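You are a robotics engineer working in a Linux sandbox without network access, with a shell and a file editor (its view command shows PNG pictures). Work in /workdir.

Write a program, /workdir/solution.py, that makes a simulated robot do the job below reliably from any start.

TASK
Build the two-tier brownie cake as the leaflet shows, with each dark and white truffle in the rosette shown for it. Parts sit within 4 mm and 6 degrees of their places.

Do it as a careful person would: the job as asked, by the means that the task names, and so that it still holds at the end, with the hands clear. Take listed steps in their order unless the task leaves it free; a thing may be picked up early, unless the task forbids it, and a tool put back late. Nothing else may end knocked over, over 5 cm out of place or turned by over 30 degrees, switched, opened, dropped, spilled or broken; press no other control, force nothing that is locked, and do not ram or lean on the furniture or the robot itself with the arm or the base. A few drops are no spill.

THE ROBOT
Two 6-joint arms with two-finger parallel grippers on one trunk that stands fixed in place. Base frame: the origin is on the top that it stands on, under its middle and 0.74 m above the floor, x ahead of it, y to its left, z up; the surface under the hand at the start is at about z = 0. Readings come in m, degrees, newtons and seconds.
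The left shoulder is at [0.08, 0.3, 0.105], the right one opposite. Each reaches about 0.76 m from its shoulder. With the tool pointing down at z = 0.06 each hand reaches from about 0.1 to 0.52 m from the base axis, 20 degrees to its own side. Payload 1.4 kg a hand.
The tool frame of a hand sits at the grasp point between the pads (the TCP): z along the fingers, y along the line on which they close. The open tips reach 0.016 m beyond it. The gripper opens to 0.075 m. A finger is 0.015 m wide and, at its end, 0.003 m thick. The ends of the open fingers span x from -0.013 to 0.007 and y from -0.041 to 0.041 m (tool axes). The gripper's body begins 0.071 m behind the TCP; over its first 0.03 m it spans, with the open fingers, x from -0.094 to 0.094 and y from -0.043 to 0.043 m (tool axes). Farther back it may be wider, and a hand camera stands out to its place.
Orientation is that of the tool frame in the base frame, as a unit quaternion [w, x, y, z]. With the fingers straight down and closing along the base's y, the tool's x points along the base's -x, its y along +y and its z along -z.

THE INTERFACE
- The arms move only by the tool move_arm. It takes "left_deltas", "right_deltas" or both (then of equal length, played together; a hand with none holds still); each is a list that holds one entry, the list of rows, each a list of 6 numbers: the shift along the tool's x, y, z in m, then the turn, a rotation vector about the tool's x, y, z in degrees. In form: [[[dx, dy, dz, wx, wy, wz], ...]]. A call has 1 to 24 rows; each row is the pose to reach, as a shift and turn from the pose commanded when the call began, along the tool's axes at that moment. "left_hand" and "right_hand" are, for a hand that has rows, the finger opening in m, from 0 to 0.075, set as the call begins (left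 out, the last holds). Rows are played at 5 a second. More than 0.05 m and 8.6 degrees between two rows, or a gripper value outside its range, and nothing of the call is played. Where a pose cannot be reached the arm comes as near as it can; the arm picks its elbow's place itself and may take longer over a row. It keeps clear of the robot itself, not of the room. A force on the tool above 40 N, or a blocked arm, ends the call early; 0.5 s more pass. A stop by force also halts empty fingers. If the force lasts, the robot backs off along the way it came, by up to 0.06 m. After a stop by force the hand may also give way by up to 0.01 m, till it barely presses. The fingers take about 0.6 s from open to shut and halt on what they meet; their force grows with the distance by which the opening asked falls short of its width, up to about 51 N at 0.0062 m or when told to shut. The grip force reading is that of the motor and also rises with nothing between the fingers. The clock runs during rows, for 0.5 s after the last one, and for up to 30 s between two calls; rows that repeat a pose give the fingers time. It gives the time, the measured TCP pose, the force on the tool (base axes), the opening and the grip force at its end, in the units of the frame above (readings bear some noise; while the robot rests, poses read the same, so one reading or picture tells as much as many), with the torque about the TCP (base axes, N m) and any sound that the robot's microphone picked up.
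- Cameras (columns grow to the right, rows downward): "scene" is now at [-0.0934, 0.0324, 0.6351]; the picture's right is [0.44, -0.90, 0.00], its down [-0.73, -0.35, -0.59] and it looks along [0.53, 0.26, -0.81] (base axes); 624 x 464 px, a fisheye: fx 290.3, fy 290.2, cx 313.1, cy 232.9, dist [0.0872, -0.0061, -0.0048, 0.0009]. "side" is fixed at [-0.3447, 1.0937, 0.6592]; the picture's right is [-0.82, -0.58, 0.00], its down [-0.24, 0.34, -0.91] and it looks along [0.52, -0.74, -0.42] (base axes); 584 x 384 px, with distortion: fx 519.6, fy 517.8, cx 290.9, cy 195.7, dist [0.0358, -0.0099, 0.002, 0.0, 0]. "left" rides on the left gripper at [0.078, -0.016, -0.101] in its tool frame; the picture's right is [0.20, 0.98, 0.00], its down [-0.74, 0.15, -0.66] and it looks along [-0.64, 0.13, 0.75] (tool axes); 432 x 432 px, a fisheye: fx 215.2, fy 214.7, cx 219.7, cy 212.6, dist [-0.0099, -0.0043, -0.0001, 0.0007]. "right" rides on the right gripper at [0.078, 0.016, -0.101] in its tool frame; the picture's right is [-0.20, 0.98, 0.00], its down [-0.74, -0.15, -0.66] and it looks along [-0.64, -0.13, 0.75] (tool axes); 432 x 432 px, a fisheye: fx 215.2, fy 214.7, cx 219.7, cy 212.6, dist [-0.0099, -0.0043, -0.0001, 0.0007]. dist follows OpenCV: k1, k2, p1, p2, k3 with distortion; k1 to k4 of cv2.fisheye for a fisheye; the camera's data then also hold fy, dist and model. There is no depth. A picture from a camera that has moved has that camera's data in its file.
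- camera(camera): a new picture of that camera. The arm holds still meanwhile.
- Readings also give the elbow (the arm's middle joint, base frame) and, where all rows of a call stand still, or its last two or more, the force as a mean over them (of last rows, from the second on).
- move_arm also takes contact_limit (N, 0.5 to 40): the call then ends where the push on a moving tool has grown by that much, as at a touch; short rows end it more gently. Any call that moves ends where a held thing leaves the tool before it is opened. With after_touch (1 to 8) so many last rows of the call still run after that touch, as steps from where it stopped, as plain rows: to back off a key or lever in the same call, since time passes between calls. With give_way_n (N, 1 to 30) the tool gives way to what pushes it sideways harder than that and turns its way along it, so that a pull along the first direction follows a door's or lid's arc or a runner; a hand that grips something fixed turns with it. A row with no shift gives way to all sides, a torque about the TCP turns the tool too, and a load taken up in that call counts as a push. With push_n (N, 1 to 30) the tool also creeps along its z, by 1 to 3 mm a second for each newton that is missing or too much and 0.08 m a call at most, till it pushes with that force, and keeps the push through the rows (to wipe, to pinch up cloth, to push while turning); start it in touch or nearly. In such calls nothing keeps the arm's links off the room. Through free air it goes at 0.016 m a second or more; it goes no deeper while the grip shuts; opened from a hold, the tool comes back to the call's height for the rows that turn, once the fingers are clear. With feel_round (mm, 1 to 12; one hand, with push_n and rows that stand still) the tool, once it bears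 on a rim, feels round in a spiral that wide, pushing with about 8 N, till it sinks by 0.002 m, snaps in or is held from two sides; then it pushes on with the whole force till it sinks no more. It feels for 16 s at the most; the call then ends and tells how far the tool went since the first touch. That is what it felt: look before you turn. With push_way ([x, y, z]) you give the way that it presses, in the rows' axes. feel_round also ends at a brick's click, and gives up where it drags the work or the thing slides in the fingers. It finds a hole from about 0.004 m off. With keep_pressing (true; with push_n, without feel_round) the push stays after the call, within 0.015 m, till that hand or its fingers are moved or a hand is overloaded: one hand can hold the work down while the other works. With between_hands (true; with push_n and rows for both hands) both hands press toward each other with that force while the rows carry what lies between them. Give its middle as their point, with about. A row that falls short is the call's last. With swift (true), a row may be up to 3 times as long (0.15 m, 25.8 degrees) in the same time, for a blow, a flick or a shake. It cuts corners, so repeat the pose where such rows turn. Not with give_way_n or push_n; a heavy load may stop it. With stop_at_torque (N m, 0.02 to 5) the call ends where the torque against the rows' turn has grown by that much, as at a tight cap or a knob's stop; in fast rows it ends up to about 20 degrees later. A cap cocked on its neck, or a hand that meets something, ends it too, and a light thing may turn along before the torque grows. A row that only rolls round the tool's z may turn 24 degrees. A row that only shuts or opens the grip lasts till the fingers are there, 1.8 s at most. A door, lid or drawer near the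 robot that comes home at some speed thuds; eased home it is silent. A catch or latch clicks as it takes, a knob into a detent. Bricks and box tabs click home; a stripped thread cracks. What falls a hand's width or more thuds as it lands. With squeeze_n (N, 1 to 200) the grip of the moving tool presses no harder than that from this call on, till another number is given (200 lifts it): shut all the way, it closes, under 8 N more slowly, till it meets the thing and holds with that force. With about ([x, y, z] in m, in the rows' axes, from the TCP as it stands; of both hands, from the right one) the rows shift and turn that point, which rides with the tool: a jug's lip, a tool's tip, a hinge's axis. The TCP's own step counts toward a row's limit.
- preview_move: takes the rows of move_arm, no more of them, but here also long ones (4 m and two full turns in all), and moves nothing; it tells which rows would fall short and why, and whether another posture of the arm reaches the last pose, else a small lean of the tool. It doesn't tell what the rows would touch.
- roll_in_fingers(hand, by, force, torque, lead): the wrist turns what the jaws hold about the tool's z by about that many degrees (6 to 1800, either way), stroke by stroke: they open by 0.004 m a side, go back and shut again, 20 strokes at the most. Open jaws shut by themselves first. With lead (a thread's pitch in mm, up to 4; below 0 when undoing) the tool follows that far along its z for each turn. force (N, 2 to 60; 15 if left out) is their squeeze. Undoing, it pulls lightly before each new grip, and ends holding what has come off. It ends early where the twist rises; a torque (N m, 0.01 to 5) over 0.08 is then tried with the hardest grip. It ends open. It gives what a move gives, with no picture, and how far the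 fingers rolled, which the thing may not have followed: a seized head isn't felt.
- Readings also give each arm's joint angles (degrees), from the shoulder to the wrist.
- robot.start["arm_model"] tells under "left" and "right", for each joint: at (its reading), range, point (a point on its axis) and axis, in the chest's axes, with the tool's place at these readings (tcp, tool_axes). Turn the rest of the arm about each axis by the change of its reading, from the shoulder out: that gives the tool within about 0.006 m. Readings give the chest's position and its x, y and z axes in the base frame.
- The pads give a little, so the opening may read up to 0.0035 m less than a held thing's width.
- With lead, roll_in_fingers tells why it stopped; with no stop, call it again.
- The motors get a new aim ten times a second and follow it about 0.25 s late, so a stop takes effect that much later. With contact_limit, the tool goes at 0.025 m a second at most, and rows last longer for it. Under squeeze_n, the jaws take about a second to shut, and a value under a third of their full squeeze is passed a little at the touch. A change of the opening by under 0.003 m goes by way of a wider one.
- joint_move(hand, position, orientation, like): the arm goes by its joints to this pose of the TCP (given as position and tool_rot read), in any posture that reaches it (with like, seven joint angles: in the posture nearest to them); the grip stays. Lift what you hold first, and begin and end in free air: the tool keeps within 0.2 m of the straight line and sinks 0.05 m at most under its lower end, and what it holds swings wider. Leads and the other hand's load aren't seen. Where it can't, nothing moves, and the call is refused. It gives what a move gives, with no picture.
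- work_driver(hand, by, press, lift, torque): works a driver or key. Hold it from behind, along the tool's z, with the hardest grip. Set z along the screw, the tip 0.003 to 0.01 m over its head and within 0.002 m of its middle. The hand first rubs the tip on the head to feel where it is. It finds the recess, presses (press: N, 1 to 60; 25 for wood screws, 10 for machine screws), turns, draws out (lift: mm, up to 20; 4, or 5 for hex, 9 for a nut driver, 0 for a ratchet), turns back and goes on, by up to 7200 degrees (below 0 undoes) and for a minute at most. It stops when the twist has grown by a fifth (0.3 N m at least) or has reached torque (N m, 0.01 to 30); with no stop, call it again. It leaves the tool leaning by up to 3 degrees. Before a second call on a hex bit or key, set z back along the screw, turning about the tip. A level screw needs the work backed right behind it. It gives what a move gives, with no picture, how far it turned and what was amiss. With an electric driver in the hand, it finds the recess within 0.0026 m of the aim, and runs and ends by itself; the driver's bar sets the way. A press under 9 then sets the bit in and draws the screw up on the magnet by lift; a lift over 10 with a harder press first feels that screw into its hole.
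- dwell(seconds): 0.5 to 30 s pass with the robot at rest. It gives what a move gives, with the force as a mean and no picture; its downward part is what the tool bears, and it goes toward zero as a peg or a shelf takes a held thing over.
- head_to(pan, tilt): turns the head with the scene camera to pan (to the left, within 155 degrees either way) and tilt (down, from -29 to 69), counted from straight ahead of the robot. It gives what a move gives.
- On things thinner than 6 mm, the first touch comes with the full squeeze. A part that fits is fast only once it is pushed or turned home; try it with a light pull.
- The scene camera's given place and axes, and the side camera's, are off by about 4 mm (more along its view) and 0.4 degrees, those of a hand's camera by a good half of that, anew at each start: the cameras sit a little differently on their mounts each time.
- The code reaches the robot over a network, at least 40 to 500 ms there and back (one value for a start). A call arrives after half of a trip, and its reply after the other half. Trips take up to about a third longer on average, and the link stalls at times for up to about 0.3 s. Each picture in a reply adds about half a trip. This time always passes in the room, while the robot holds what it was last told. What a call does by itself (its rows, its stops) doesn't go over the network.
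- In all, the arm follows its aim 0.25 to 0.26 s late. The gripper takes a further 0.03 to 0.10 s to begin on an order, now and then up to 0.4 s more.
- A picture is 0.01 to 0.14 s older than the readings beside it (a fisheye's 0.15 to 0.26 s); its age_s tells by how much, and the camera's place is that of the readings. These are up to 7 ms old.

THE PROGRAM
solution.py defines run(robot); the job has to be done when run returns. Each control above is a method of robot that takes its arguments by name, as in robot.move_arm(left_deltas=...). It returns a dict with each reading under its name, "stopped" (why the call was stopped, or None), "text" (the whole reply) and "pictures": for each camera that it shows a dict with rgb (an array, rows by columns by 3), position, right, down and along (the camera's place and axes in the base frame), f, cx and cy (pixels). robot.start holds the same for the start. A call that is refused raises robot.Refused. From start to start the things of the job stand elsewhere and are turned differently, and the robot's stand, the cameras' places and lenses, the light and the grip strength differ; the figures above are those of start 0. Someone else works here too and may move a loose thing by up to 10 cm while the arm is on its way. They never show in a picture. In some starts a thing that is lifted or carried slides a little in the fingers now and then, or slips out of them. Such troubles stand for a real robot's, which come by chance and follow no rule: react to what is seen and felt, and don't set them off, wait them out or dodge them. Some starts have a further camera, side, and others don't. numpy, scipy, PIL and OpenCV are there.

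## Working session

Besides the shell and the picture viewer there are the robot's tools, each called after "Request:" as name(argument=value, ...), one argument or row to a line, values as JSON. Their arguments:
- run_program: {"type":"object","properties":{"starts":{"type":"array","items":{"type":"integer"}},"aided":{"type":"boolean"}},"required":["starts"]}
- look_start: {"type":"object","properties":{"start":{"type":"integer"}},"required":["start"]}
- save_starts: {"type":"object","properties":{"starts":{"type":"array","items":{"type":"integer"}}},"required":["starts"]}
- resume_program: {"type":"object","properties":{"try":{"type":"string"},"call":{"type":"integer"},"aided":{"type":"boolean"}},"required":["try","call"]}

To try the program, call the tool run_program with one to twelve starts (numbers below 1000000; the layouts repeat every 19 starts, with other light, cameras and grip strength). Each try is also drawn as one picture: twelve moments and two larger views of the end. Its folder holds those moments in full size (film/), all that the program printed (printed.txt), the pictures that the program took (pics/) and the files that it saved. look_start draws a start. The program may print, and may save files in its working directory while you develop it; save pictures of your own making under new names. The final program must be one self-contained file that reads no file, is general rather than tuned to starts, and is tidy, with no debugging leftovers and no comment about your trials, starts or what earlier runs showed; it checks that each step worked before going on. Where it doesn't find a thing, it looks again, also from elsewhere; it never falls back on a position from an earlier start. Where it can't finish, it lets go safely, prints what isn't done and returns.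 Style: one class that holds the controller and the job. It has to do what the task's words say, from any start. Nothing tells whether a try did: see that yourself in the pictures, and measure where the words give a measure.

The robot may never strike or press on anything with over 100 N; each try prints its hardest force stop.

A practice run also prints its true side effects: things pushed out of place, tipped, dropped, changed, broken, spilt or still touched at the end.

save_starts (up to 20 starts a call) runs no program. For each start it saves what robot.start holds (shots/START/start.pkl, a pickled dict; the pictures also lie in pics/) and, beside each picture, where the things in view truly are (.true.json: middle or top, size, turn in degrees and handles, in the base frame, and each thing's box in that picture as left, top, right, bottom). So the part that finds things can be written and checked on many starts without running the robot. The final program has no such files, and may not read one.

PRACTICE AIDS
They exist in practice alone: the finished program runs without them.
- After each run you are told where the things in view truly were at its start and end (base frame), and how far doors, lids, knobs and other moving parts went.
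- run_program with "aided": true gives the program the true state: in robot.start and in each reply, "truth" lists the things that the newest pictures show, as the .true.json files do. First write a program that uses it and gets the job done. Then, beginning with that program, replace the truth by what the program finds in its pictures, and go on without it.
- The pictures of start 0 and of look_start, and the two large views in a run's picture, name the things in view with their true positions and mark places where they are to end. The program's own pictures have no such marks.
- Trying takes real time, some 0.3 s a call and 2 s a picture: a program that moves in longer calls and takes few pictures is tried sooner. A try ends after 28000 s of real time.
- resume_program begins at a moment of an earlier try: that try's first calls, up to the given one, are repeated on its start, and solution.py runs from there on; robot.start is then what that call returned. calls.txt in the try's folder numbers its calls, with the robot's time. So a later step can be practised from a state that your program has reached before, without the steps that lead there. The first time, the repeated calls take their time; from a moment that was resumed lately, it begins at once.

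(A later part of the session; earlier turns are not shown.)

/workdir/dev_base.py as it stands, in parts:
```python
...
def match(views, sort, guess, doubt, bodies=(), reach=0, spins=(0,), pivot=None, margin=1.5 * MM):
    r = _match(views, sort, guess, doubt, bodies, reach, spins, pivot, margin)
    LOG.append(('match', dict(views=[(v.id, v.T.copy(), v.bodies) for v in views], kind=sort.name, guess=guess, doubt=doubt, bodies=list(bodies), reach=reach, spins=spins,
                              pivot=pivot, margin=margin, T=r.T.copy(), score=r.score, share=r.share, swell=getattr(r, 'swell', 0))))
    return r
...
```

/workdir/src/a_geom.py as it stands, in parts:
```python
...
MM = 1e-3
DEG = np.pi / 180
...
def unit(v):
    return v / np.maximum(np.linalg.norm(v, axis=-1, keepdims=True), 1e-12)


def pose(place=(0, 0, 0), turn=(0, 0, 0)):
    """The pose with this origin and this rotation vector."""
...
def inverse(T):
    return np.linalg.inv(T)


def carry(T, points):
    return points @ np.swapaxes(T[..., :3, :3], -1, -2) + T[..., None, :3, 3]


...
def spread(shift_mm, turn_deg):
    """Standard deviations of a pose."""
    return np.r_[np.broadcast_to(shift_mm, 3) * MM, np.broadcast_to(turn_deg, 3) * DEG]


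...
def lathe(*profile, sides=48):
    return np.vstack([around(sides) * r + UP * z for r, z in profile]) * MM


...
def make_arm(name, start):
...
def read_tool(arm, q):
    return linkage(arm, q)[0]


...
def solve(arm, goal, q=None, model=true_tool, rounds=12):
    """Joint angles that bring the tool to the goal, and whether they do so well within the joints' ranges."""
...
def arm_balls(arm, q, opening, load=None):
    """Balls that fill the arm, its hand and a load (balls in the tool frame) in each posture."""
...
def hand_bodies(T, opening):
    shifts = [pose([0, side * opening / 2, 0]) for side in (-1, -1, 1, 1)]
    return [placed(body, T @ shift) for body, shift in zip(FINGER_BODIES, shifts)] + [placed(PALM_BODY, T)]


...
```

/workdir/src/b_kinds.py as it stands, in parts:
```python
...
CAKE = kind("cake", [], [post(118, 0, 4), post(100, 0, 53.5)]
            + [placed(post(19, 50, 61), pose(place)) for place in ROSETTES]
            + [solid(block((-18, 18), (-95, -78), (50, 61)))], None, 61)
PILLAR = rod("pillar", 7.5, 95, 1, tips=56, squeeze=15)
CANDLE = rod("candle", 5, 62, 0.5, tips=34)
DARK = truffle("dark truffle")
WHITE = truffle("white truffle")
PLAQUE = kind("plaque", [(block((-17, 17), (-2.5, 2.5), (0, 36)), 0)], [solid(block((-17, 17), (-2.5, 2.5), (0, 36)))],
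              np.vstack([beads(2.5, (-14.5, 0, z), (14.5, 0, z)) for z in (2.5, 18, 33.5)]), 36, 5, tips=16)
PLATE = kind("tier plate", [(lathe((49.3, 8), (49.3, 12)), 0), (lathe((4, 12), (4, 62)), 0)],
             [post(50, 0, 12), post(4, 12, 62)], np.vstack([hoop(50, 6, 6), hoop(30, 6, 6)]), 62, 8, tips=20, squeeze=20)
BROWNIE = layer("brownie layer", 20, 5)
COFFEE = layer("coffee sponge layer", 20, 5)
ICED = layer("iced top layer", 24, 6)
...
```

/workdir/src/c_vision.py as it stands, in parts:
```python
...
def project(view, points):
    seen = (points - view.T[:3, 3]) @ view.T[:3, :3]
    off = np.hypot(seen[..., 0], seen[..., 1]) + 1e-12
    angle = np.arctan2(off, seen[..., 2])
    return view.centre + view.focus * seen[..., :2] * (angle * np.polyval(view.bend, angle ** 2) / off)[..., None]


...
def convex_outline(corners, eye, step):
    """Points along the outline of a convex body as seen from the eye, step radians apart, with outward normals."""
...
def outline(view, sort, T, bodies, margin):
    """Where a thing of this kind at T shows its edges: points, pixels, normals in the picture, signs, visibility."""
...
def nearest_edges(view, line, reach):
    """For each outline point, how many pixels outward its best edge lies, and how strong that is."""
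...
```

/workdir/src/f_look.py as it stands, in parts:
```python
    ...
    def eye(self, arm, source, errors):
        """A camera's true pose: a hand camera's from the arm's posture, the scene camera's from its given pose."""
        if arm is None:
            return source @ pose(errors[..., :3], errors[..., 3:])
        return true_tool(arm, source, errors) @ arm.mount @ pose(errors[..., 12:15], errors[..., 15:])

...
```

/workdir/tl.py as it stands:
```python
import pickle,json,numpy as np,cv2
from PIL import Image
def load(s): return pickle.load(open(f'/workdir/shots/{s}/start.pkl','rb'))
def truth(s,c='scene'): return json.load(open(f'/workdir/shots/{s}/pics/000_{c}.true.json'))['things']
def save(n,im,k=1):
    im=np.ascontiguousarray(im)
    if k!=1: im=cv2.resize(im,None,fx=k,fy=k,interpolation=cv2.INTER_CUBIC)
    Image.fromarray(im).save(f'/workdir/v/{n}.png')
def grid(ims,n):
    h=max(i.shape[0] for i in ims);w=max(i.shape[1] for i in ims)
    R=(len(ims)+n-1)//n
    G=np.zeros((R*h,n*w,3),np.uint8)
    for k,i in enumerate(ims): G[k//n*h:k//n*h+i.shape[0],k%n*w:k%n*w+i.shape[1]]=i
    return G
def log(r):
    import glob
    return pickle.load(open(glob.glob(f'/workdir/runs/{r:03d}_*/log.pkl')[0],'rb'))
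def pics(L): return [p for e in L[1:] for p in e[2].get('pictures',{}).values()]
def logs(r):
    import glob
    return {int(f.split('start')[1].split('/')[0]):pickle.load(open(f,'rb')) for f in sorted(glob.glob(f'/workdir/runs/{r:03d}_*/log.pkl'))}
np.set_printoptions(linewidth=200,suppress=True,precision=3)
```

```bash
cd /workdir; cat > dv.py <<'E'
import glob,pickle,sys
exec(''.join(open(f).read() for f in sorted(glob.glob('/workdir/src/[a-z]_*.py'))))
import tl; from tl import save,grid
KINDS={k.name:k for k in(CAKE,PILLAR,PLATE,BROWNIE,COFFEE,ICED,CANDLE,PLAQUE,DARK,WHITE)}
class Log:
    def __init__(s,r,st=None):
        f=sorted(glob.glob(f'/workdir/runs/{r:03d}_start{"*" if st is None else st}/log.pkl'))[0]; s.L=pickle.load(open(f,'rb')); s.dir=f[:-8]
        s.calls=[e[1] for e in s.L if e[0]=='call']; s.views={e[1]['id']:e[1] for e in s.L if e[0]=='view'}; s.matches=[e[1] for e in s.L if e[0]=='match']
    def view(s,i,T=None,bodies=None):
        v=s.views[i]; rgb=v['rgb']
        return Record(id=i,rgb=rgb,tone=cv2.GaussianBlur(np.sqrt(rgb.astype(np.float32)),(0,0),.7),blind=np.unpackbits(v['blind'])[:rgb[...,0].size].reshape(rgb.shape[:2]),T=v['T'] if T is None else T,
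            focus=v['focus'],centre=v['centre'],bend=v['bend'],bodies=(hand_bodies(v['tool'],v['width']) if v['arm'] else []) if bodies is None else bodies,tool=v['tool'],name=v['arm'],source=v['source'])
    def mv(s,m): return [s.view(*a) for a in m['views']]
    def redo(s,m,**k):
        a={n:m[n] for n in('guess','doubt','bodies','reach','spins','pivot','margin')}; a.update(k); return match(s.mv(m),KINDS[m['kind']],**a)
def over(v,sort,T,bodies=(),size=320,flip=True,text='',dots=True,pad=1.25,margin=1.5*MM,gamma=.75):
    P=carry(T,np.vstack([o[0] for o in sort.outlines]) if sort is not CAKE else lathe((100,55))); u=project(v,P); c=(u.min(0)+u.max(0))/2; r=max(np.ptp(u,axis=0).max()/2*pad,14); k=size/2/r*(-1 if flip and v.name else 1)
    A=np.array([[k,0,size/2-k*c[0]],[0,k,size/2-k*c[1]]]); im=cv2.warpAffine((255*(v.rgb/255.)**gamma).astype(np.uint8),A,(size,size),flags=cv2.INTER_CUBIC)
    if dots:
        try:
            for p in outline(v,sort,T,list(bodies),margin).pixels: cv2.circle(im,tuple(((p-c)*k*16+size*8).astype(int).tolist()),14,(0,255,0),-1,cv2.LINE_AA,4)
        except Exception as e: pass
    cv2.putText(im,text,(2,12),0,.42,(255,255,0),1,cv2.LINE_AA); return im
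def show(L,ms,name='m',n=6,size=300,**k):
    ims=[]
    for m in ms:
        v=L.mv(m)[-1]; ims.append(over(v,KINDS[m['kind']],m['T'],m['bodies'],size,text='%d %s s%.2f h%.2f w%.1f'%(v.id,m['kind'][:7],m['score'],m['share'],m['swell']),margin=m['margin'],**k))
    save(name,grid(ims,n))
E
cat > t3.py <<'E'
from dv import *
for st in(0,12,14):
    L=Log(9,st); c=L.calls[-1]; h=[k for k in c['args'] if 'deltas' in k][0][:-7]; a=make_arm(h,tl.load(st)); i=h=='right'
    key=[k for k in c['reply'] if 'reach' in k][0]; row=int(c['reply'][key].split()[1]); T=read_tool(a,L.calls[-2]['arms'][i]['aim']); R=c['args'][h+'_deltas'][0]
    for r in (R[row-3],R[row-2],R[row-1],R[-1]):
        q=solve(a,T@pose(r[:3],np.array(r[3:])*DEG),c['arms'][i]['q'],read_tool)[0]; B=arm_balls(a,q,.075); H=B[17:]; d=np.hypot(*(H[:,:2]-a.points[0,:2]).T)-H[:,3]; j=d.argmin()
        up=np.linalg.norm(H[:,None,:3]-B[None,:7,:3],axis=-1)-H[:,3:]
        print(st,h,q,read_tool(a,q)[:3,3],'to base axis',d[j].round(3),H[j],'upper arm axis',up.min().round(3),'pole',(np.hypot(B[:,0]+.02,B[:,1])-B[:,3]).min().round(3))
    print('  got',c['arms'][i]['q'])
L=Log(9,0); show(L,[m for m in L.matches if m['kind']!='cake'],n=6,size=300)
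E
python t3.py
```

```text
0 left [-23.272 -34.87  140.148  52.217  89.026  12.164] [0.224 0.357 0.077] to base axis 0.045 [0.12  0.316 0.129 0.017] upper arm axis 0.032 pole 0.207
0 left [-22.368 -37.64  141.66   51.135  88.424   8.297] [0.223 0.356 0.077] to base axis 0.038 [0.118 0.304 0.146 0.02 ] upper arm axis 0.026 pole 0.206
0 left [-21.557 -40.125 143.017  50.165  87.884   4.828] [0.223 0.354 0.077] to base axis 0.033 [0.112 0.308 0.141 0.02 ] upper arm axis 0.023 pole 0.207
0 left [-19.947 -45.058 145.711  48.237  86.811  -2.061] [0.224 0.351 0.077] to base axis 0.027 [0.103 0.317 0.132 0.02 ] upper arm axis 0.018 pole 0.21
  got [-23.025 -37.054 140.788  52.168  89.17    9.294]
12 right [ -4.625 -29.832 136.731  50.971  87.934 -15.372] [ 0.251 -0.321  0.081] to base axis 0.064 [ 0.139 -0.319  0.134  0.017] upper arm axis 0.051 pole 0.248
12 right [ -5.306 -32.077 138.623  49.218  88.436 -11.769] [ 0.25  -0.322  0.079] to base axis 0.059 [ 0.133 -0.33   0.149  0.02 ] upper arm axis 0.046 pole 0.246
12 right [ -5.909 -34.065 140.298  47.665  88.88   -8.579] [ 0.249 -0.323  0.078] to base axis 0.054 [ 0.13  -0.324  0.144  0.02 ] upper arm axis 0.042 pole 0.245
12 right [ -7.087 -37.954 143.576  44.627  89.75   -2.336] [ 0.249 -0.325  0.075] to base axis 0.047 [ 0.126 -0.313  0.133  0.02 ] upper arm axis 0.035 pole 0.243
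  got [ -4.759 -31.208 137.41   50.508  87.749 -12.804]
14 right [  2.523 -35.11  140.602  43.956  90.976 -12.614] [ 0.266 -0.303  0.085] to base axis 0.067 [ 0.144 -0.323  0.142  0.02 ] upper arm axis 0.052 pole 0.258
14 right [  2.13  -37.983 142.103  43.16   91.451 -10.031] [ 0.263 -0.304  0.086] to base axis 0.06 [ 0.138 -0.319  0.139  0.02 ] upper arm axis 0.047 pole 0.258
14 right [  1.78  -40.545 143.441  42.449  91.875  -7.728] [ 0.262 -0.305  0.087] to base axis 0.055 [ 0.134 -0.315  0.135  0.02 ] upper arm axis 0.044 pole 0.257
14 right [  0.956 -46.832 146.726  40.705  92.871  -2.074] [ 0.258 -0.307  0.09 ] to base axis 0.046 [ 0.126 -0.306  0.126  0.02 ] upper arm axis 0.03 pole 0.256
  got [  2.799 -35.649 140.372  44.61   90.33  -12.392]
```

View /workdir/v/m.png

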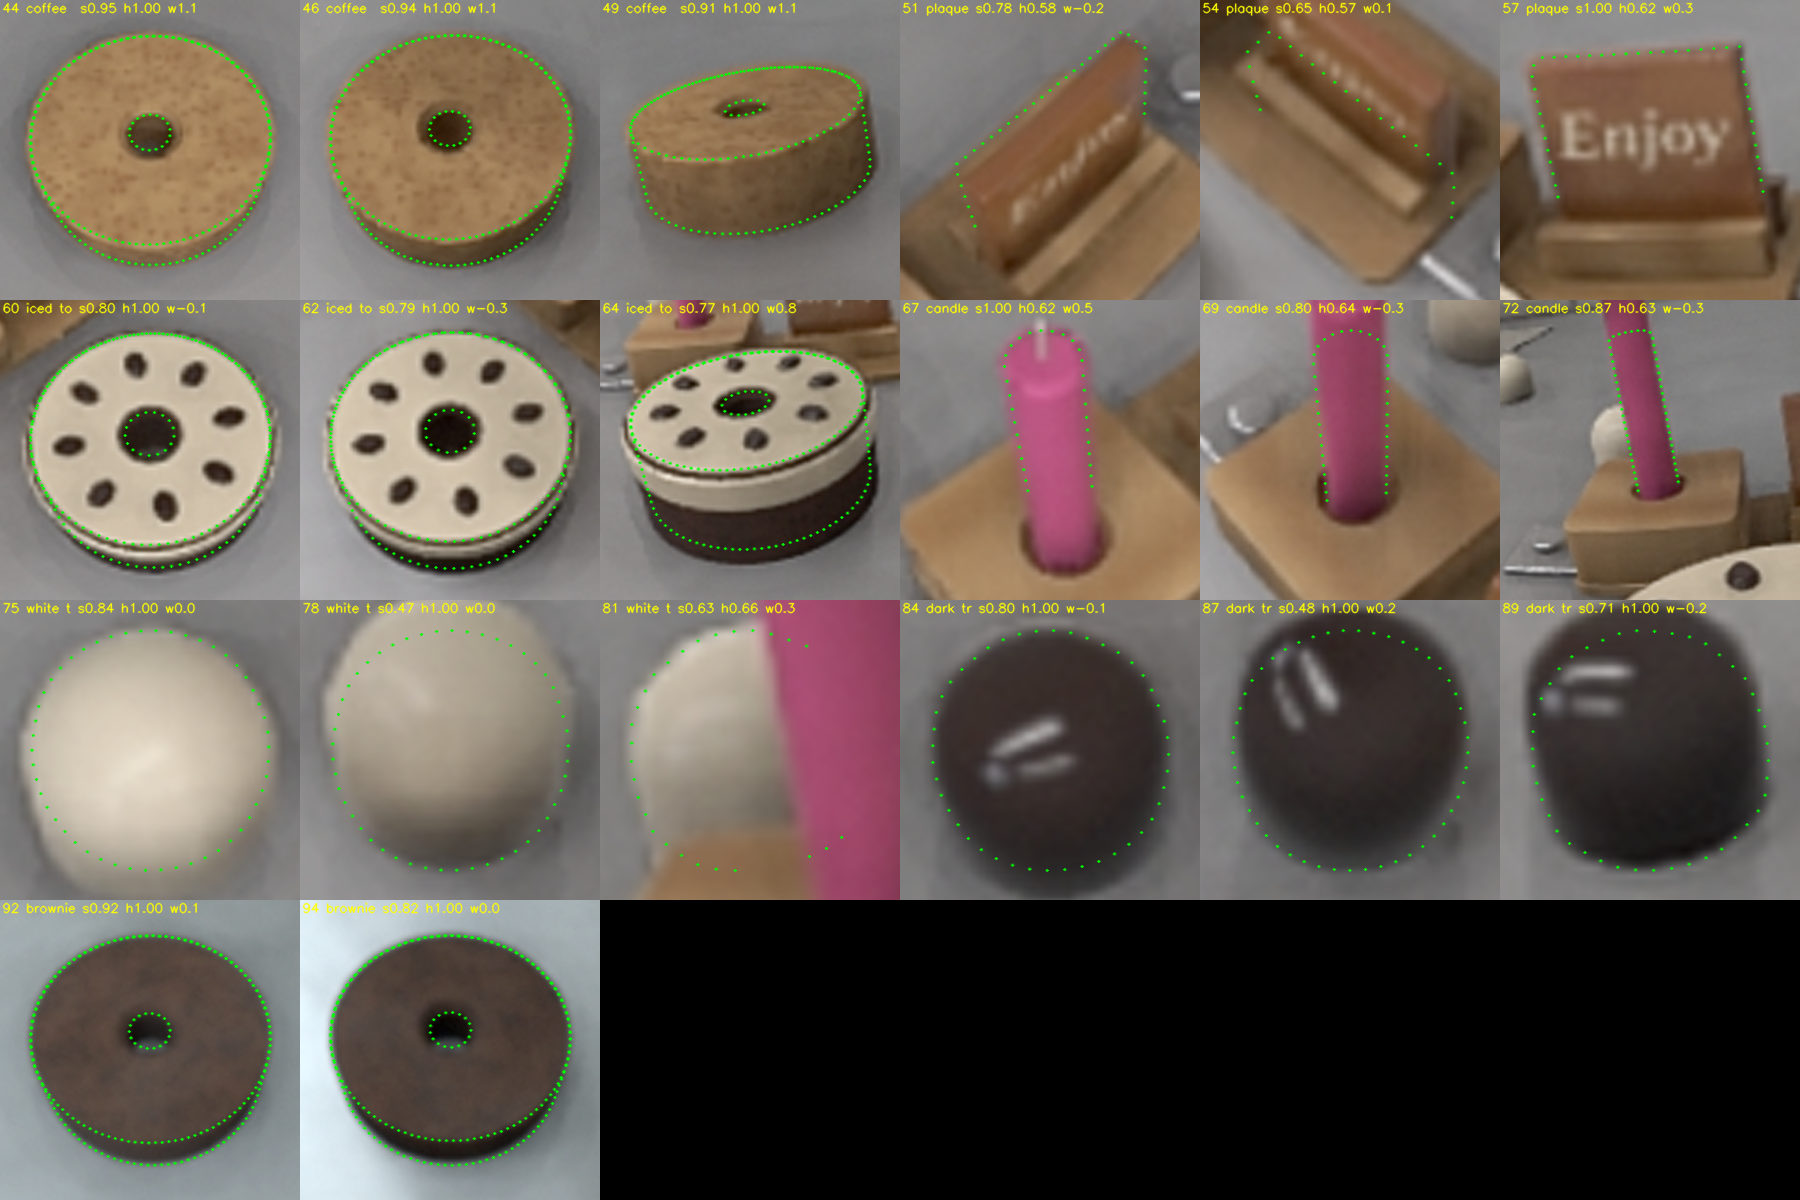

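```bash
cd /workdir; cat > t4.py <<'E'
from dv import *
from scipy.optimize import least_squares
def fitshape(data,mk,p0,sig,name,doubt=spread([8,8,8],[.2,.2,1])):
    # data: list of (view,T,bodies); alternate edge finding and joint LS over shape and positions
    p=np.array(p0,float); Ts=[d[1] for d in data]
    for it in range(6):
        K=mk(p); E=[]
        for i,(v,_,B) in enumerate(data):
            m=match([v],K,Ts[i],doubt,B,reach=8 if it==0 else 0); Ts[i]=m.T; l=outline(v,K,m.T,B,1.5*MM); d,s=nearest_edges(v,l,4 if it<3 else 2); E.append((l.pixels+d[:,None]*l.across,l.across,((s-.08)/.3).clip(0,1),l.pixels))
        def res(x):
            K=mk(x[:len(p)]); r=[(x[:len(p)]-p0)/sig]
            for i,(v,_,B) in enumerate(data):
                T=pose(x[len(p)+3*i:][:3]*MM)@Ts[i]; eye=carry(inverse(T),v.T[None,:3,3])[0]; U=[];N=[]
                for c,_ in K.outlines:
                    P,M=convex_outline(c,eye,.3/v.focus[0]); P=carry(T,P); u=project(v,P); t=unit(np.roll(u,-1,0)-np.roll(u,1,0)); n=t[:,::-1]*[-1,1]; n*=np.sign(((u-u.mean(0))*n).sum(1))[:,None]; U.append(u);N.append(n)
                U=np.vstack(U);N=np.vstack(N); e,a,w,o=E[i]; j=(np.linalg.norm(o[:,None]-U,axis=-1)+3*(1-a@N.T)).argmin(1); r.append(((e-U[j])*N[j]).sum(1)*w/.4); r.append(x[len(p)+3*i:][:3]/10)
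            return np.concatenate(r)
        s=least_squares(res,np.r_[p,np.zeros(3*len(data))],loss='cauchy',diff_step=None,x_scale=1,max_nfev=8,jac=lambda x:np.array([(res(x+.05*e)-res(x-.05*e))/.1 for e in np.eye(len(x))]).T); p=s.x[:len(p)]
        Ts=[pose(s.x[len(p)+3*i:][:3]*MM)@T for i,T in enumerate(Ts)]
    print(name,p,'z',[round(T[2,3]*1e3,1) for T in Ts]); return [over(v,mk(p),T,B,300) for (v,_,B),T in zip(data,Ts)]
def get(runs,names):
    D=[]
    for r,st in runs:
        L=Log(r,st); D+=[(L.mv(m)[0],m['T'],m['bodies']) for m in L.matches if m['kind'] in names and L.mv(m)[0].name]
    return D
K=lambda *o:Record(outlines=[(c,0) for c in o])
def tru(p):
    z0,n,f,H,fz=p; a=np.linspace(0,np.pi/2,9); b=np.linspace(0,np.pi/2,4)
    return K(lathe(*[(12-f+f*np.sin(t),fz-fz*np.cos(t)) for t in b],*[(12*np.cos(t)**(2/n),z0+(H-z0)*np.sin(t)**(2/n)) for t in a]))
if __name__=='__main__':
    R=[(9,0),(9,12),(9,14)]
    ims=fitshape(get(R,['dark truffle','white truffle']),tru,[11,2.1,1,22.5,1],np.array([4,.5,2,.3,2]),'truffle')
    ims+=fitshape(get(R[:1],['coffee sponge layer','brownie layer']),lambda p:K(lathe((29.5,0),(29.5,p[0])),lathe((29.5,p[0])),lathe((p[1],p[0]))),[20,6],np.array([1,1]),'layer')
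    save('m',grid(ims,6))
E
time python t4.py
```

```text
truffle [11.745  2.61   0.384 23.274 14.106] z [np.float64(2.7), np.float64(2.9), np.float64(5.2), np.float64(-5.9), np.float64(-4.4), np.float64(-1.9), np.float64(-14.4), np.float64(-13.3), np.float64(-7.3), np.float64(-7.1)]
layer [18.843  5.248] z [np.float64(8.6), np.float64(8.0), np.float64(9.8), np.float64(1.6), np.float64(0.6)]
real	0m35.915s
user	0m42.042s
sys	0m0.153s
```

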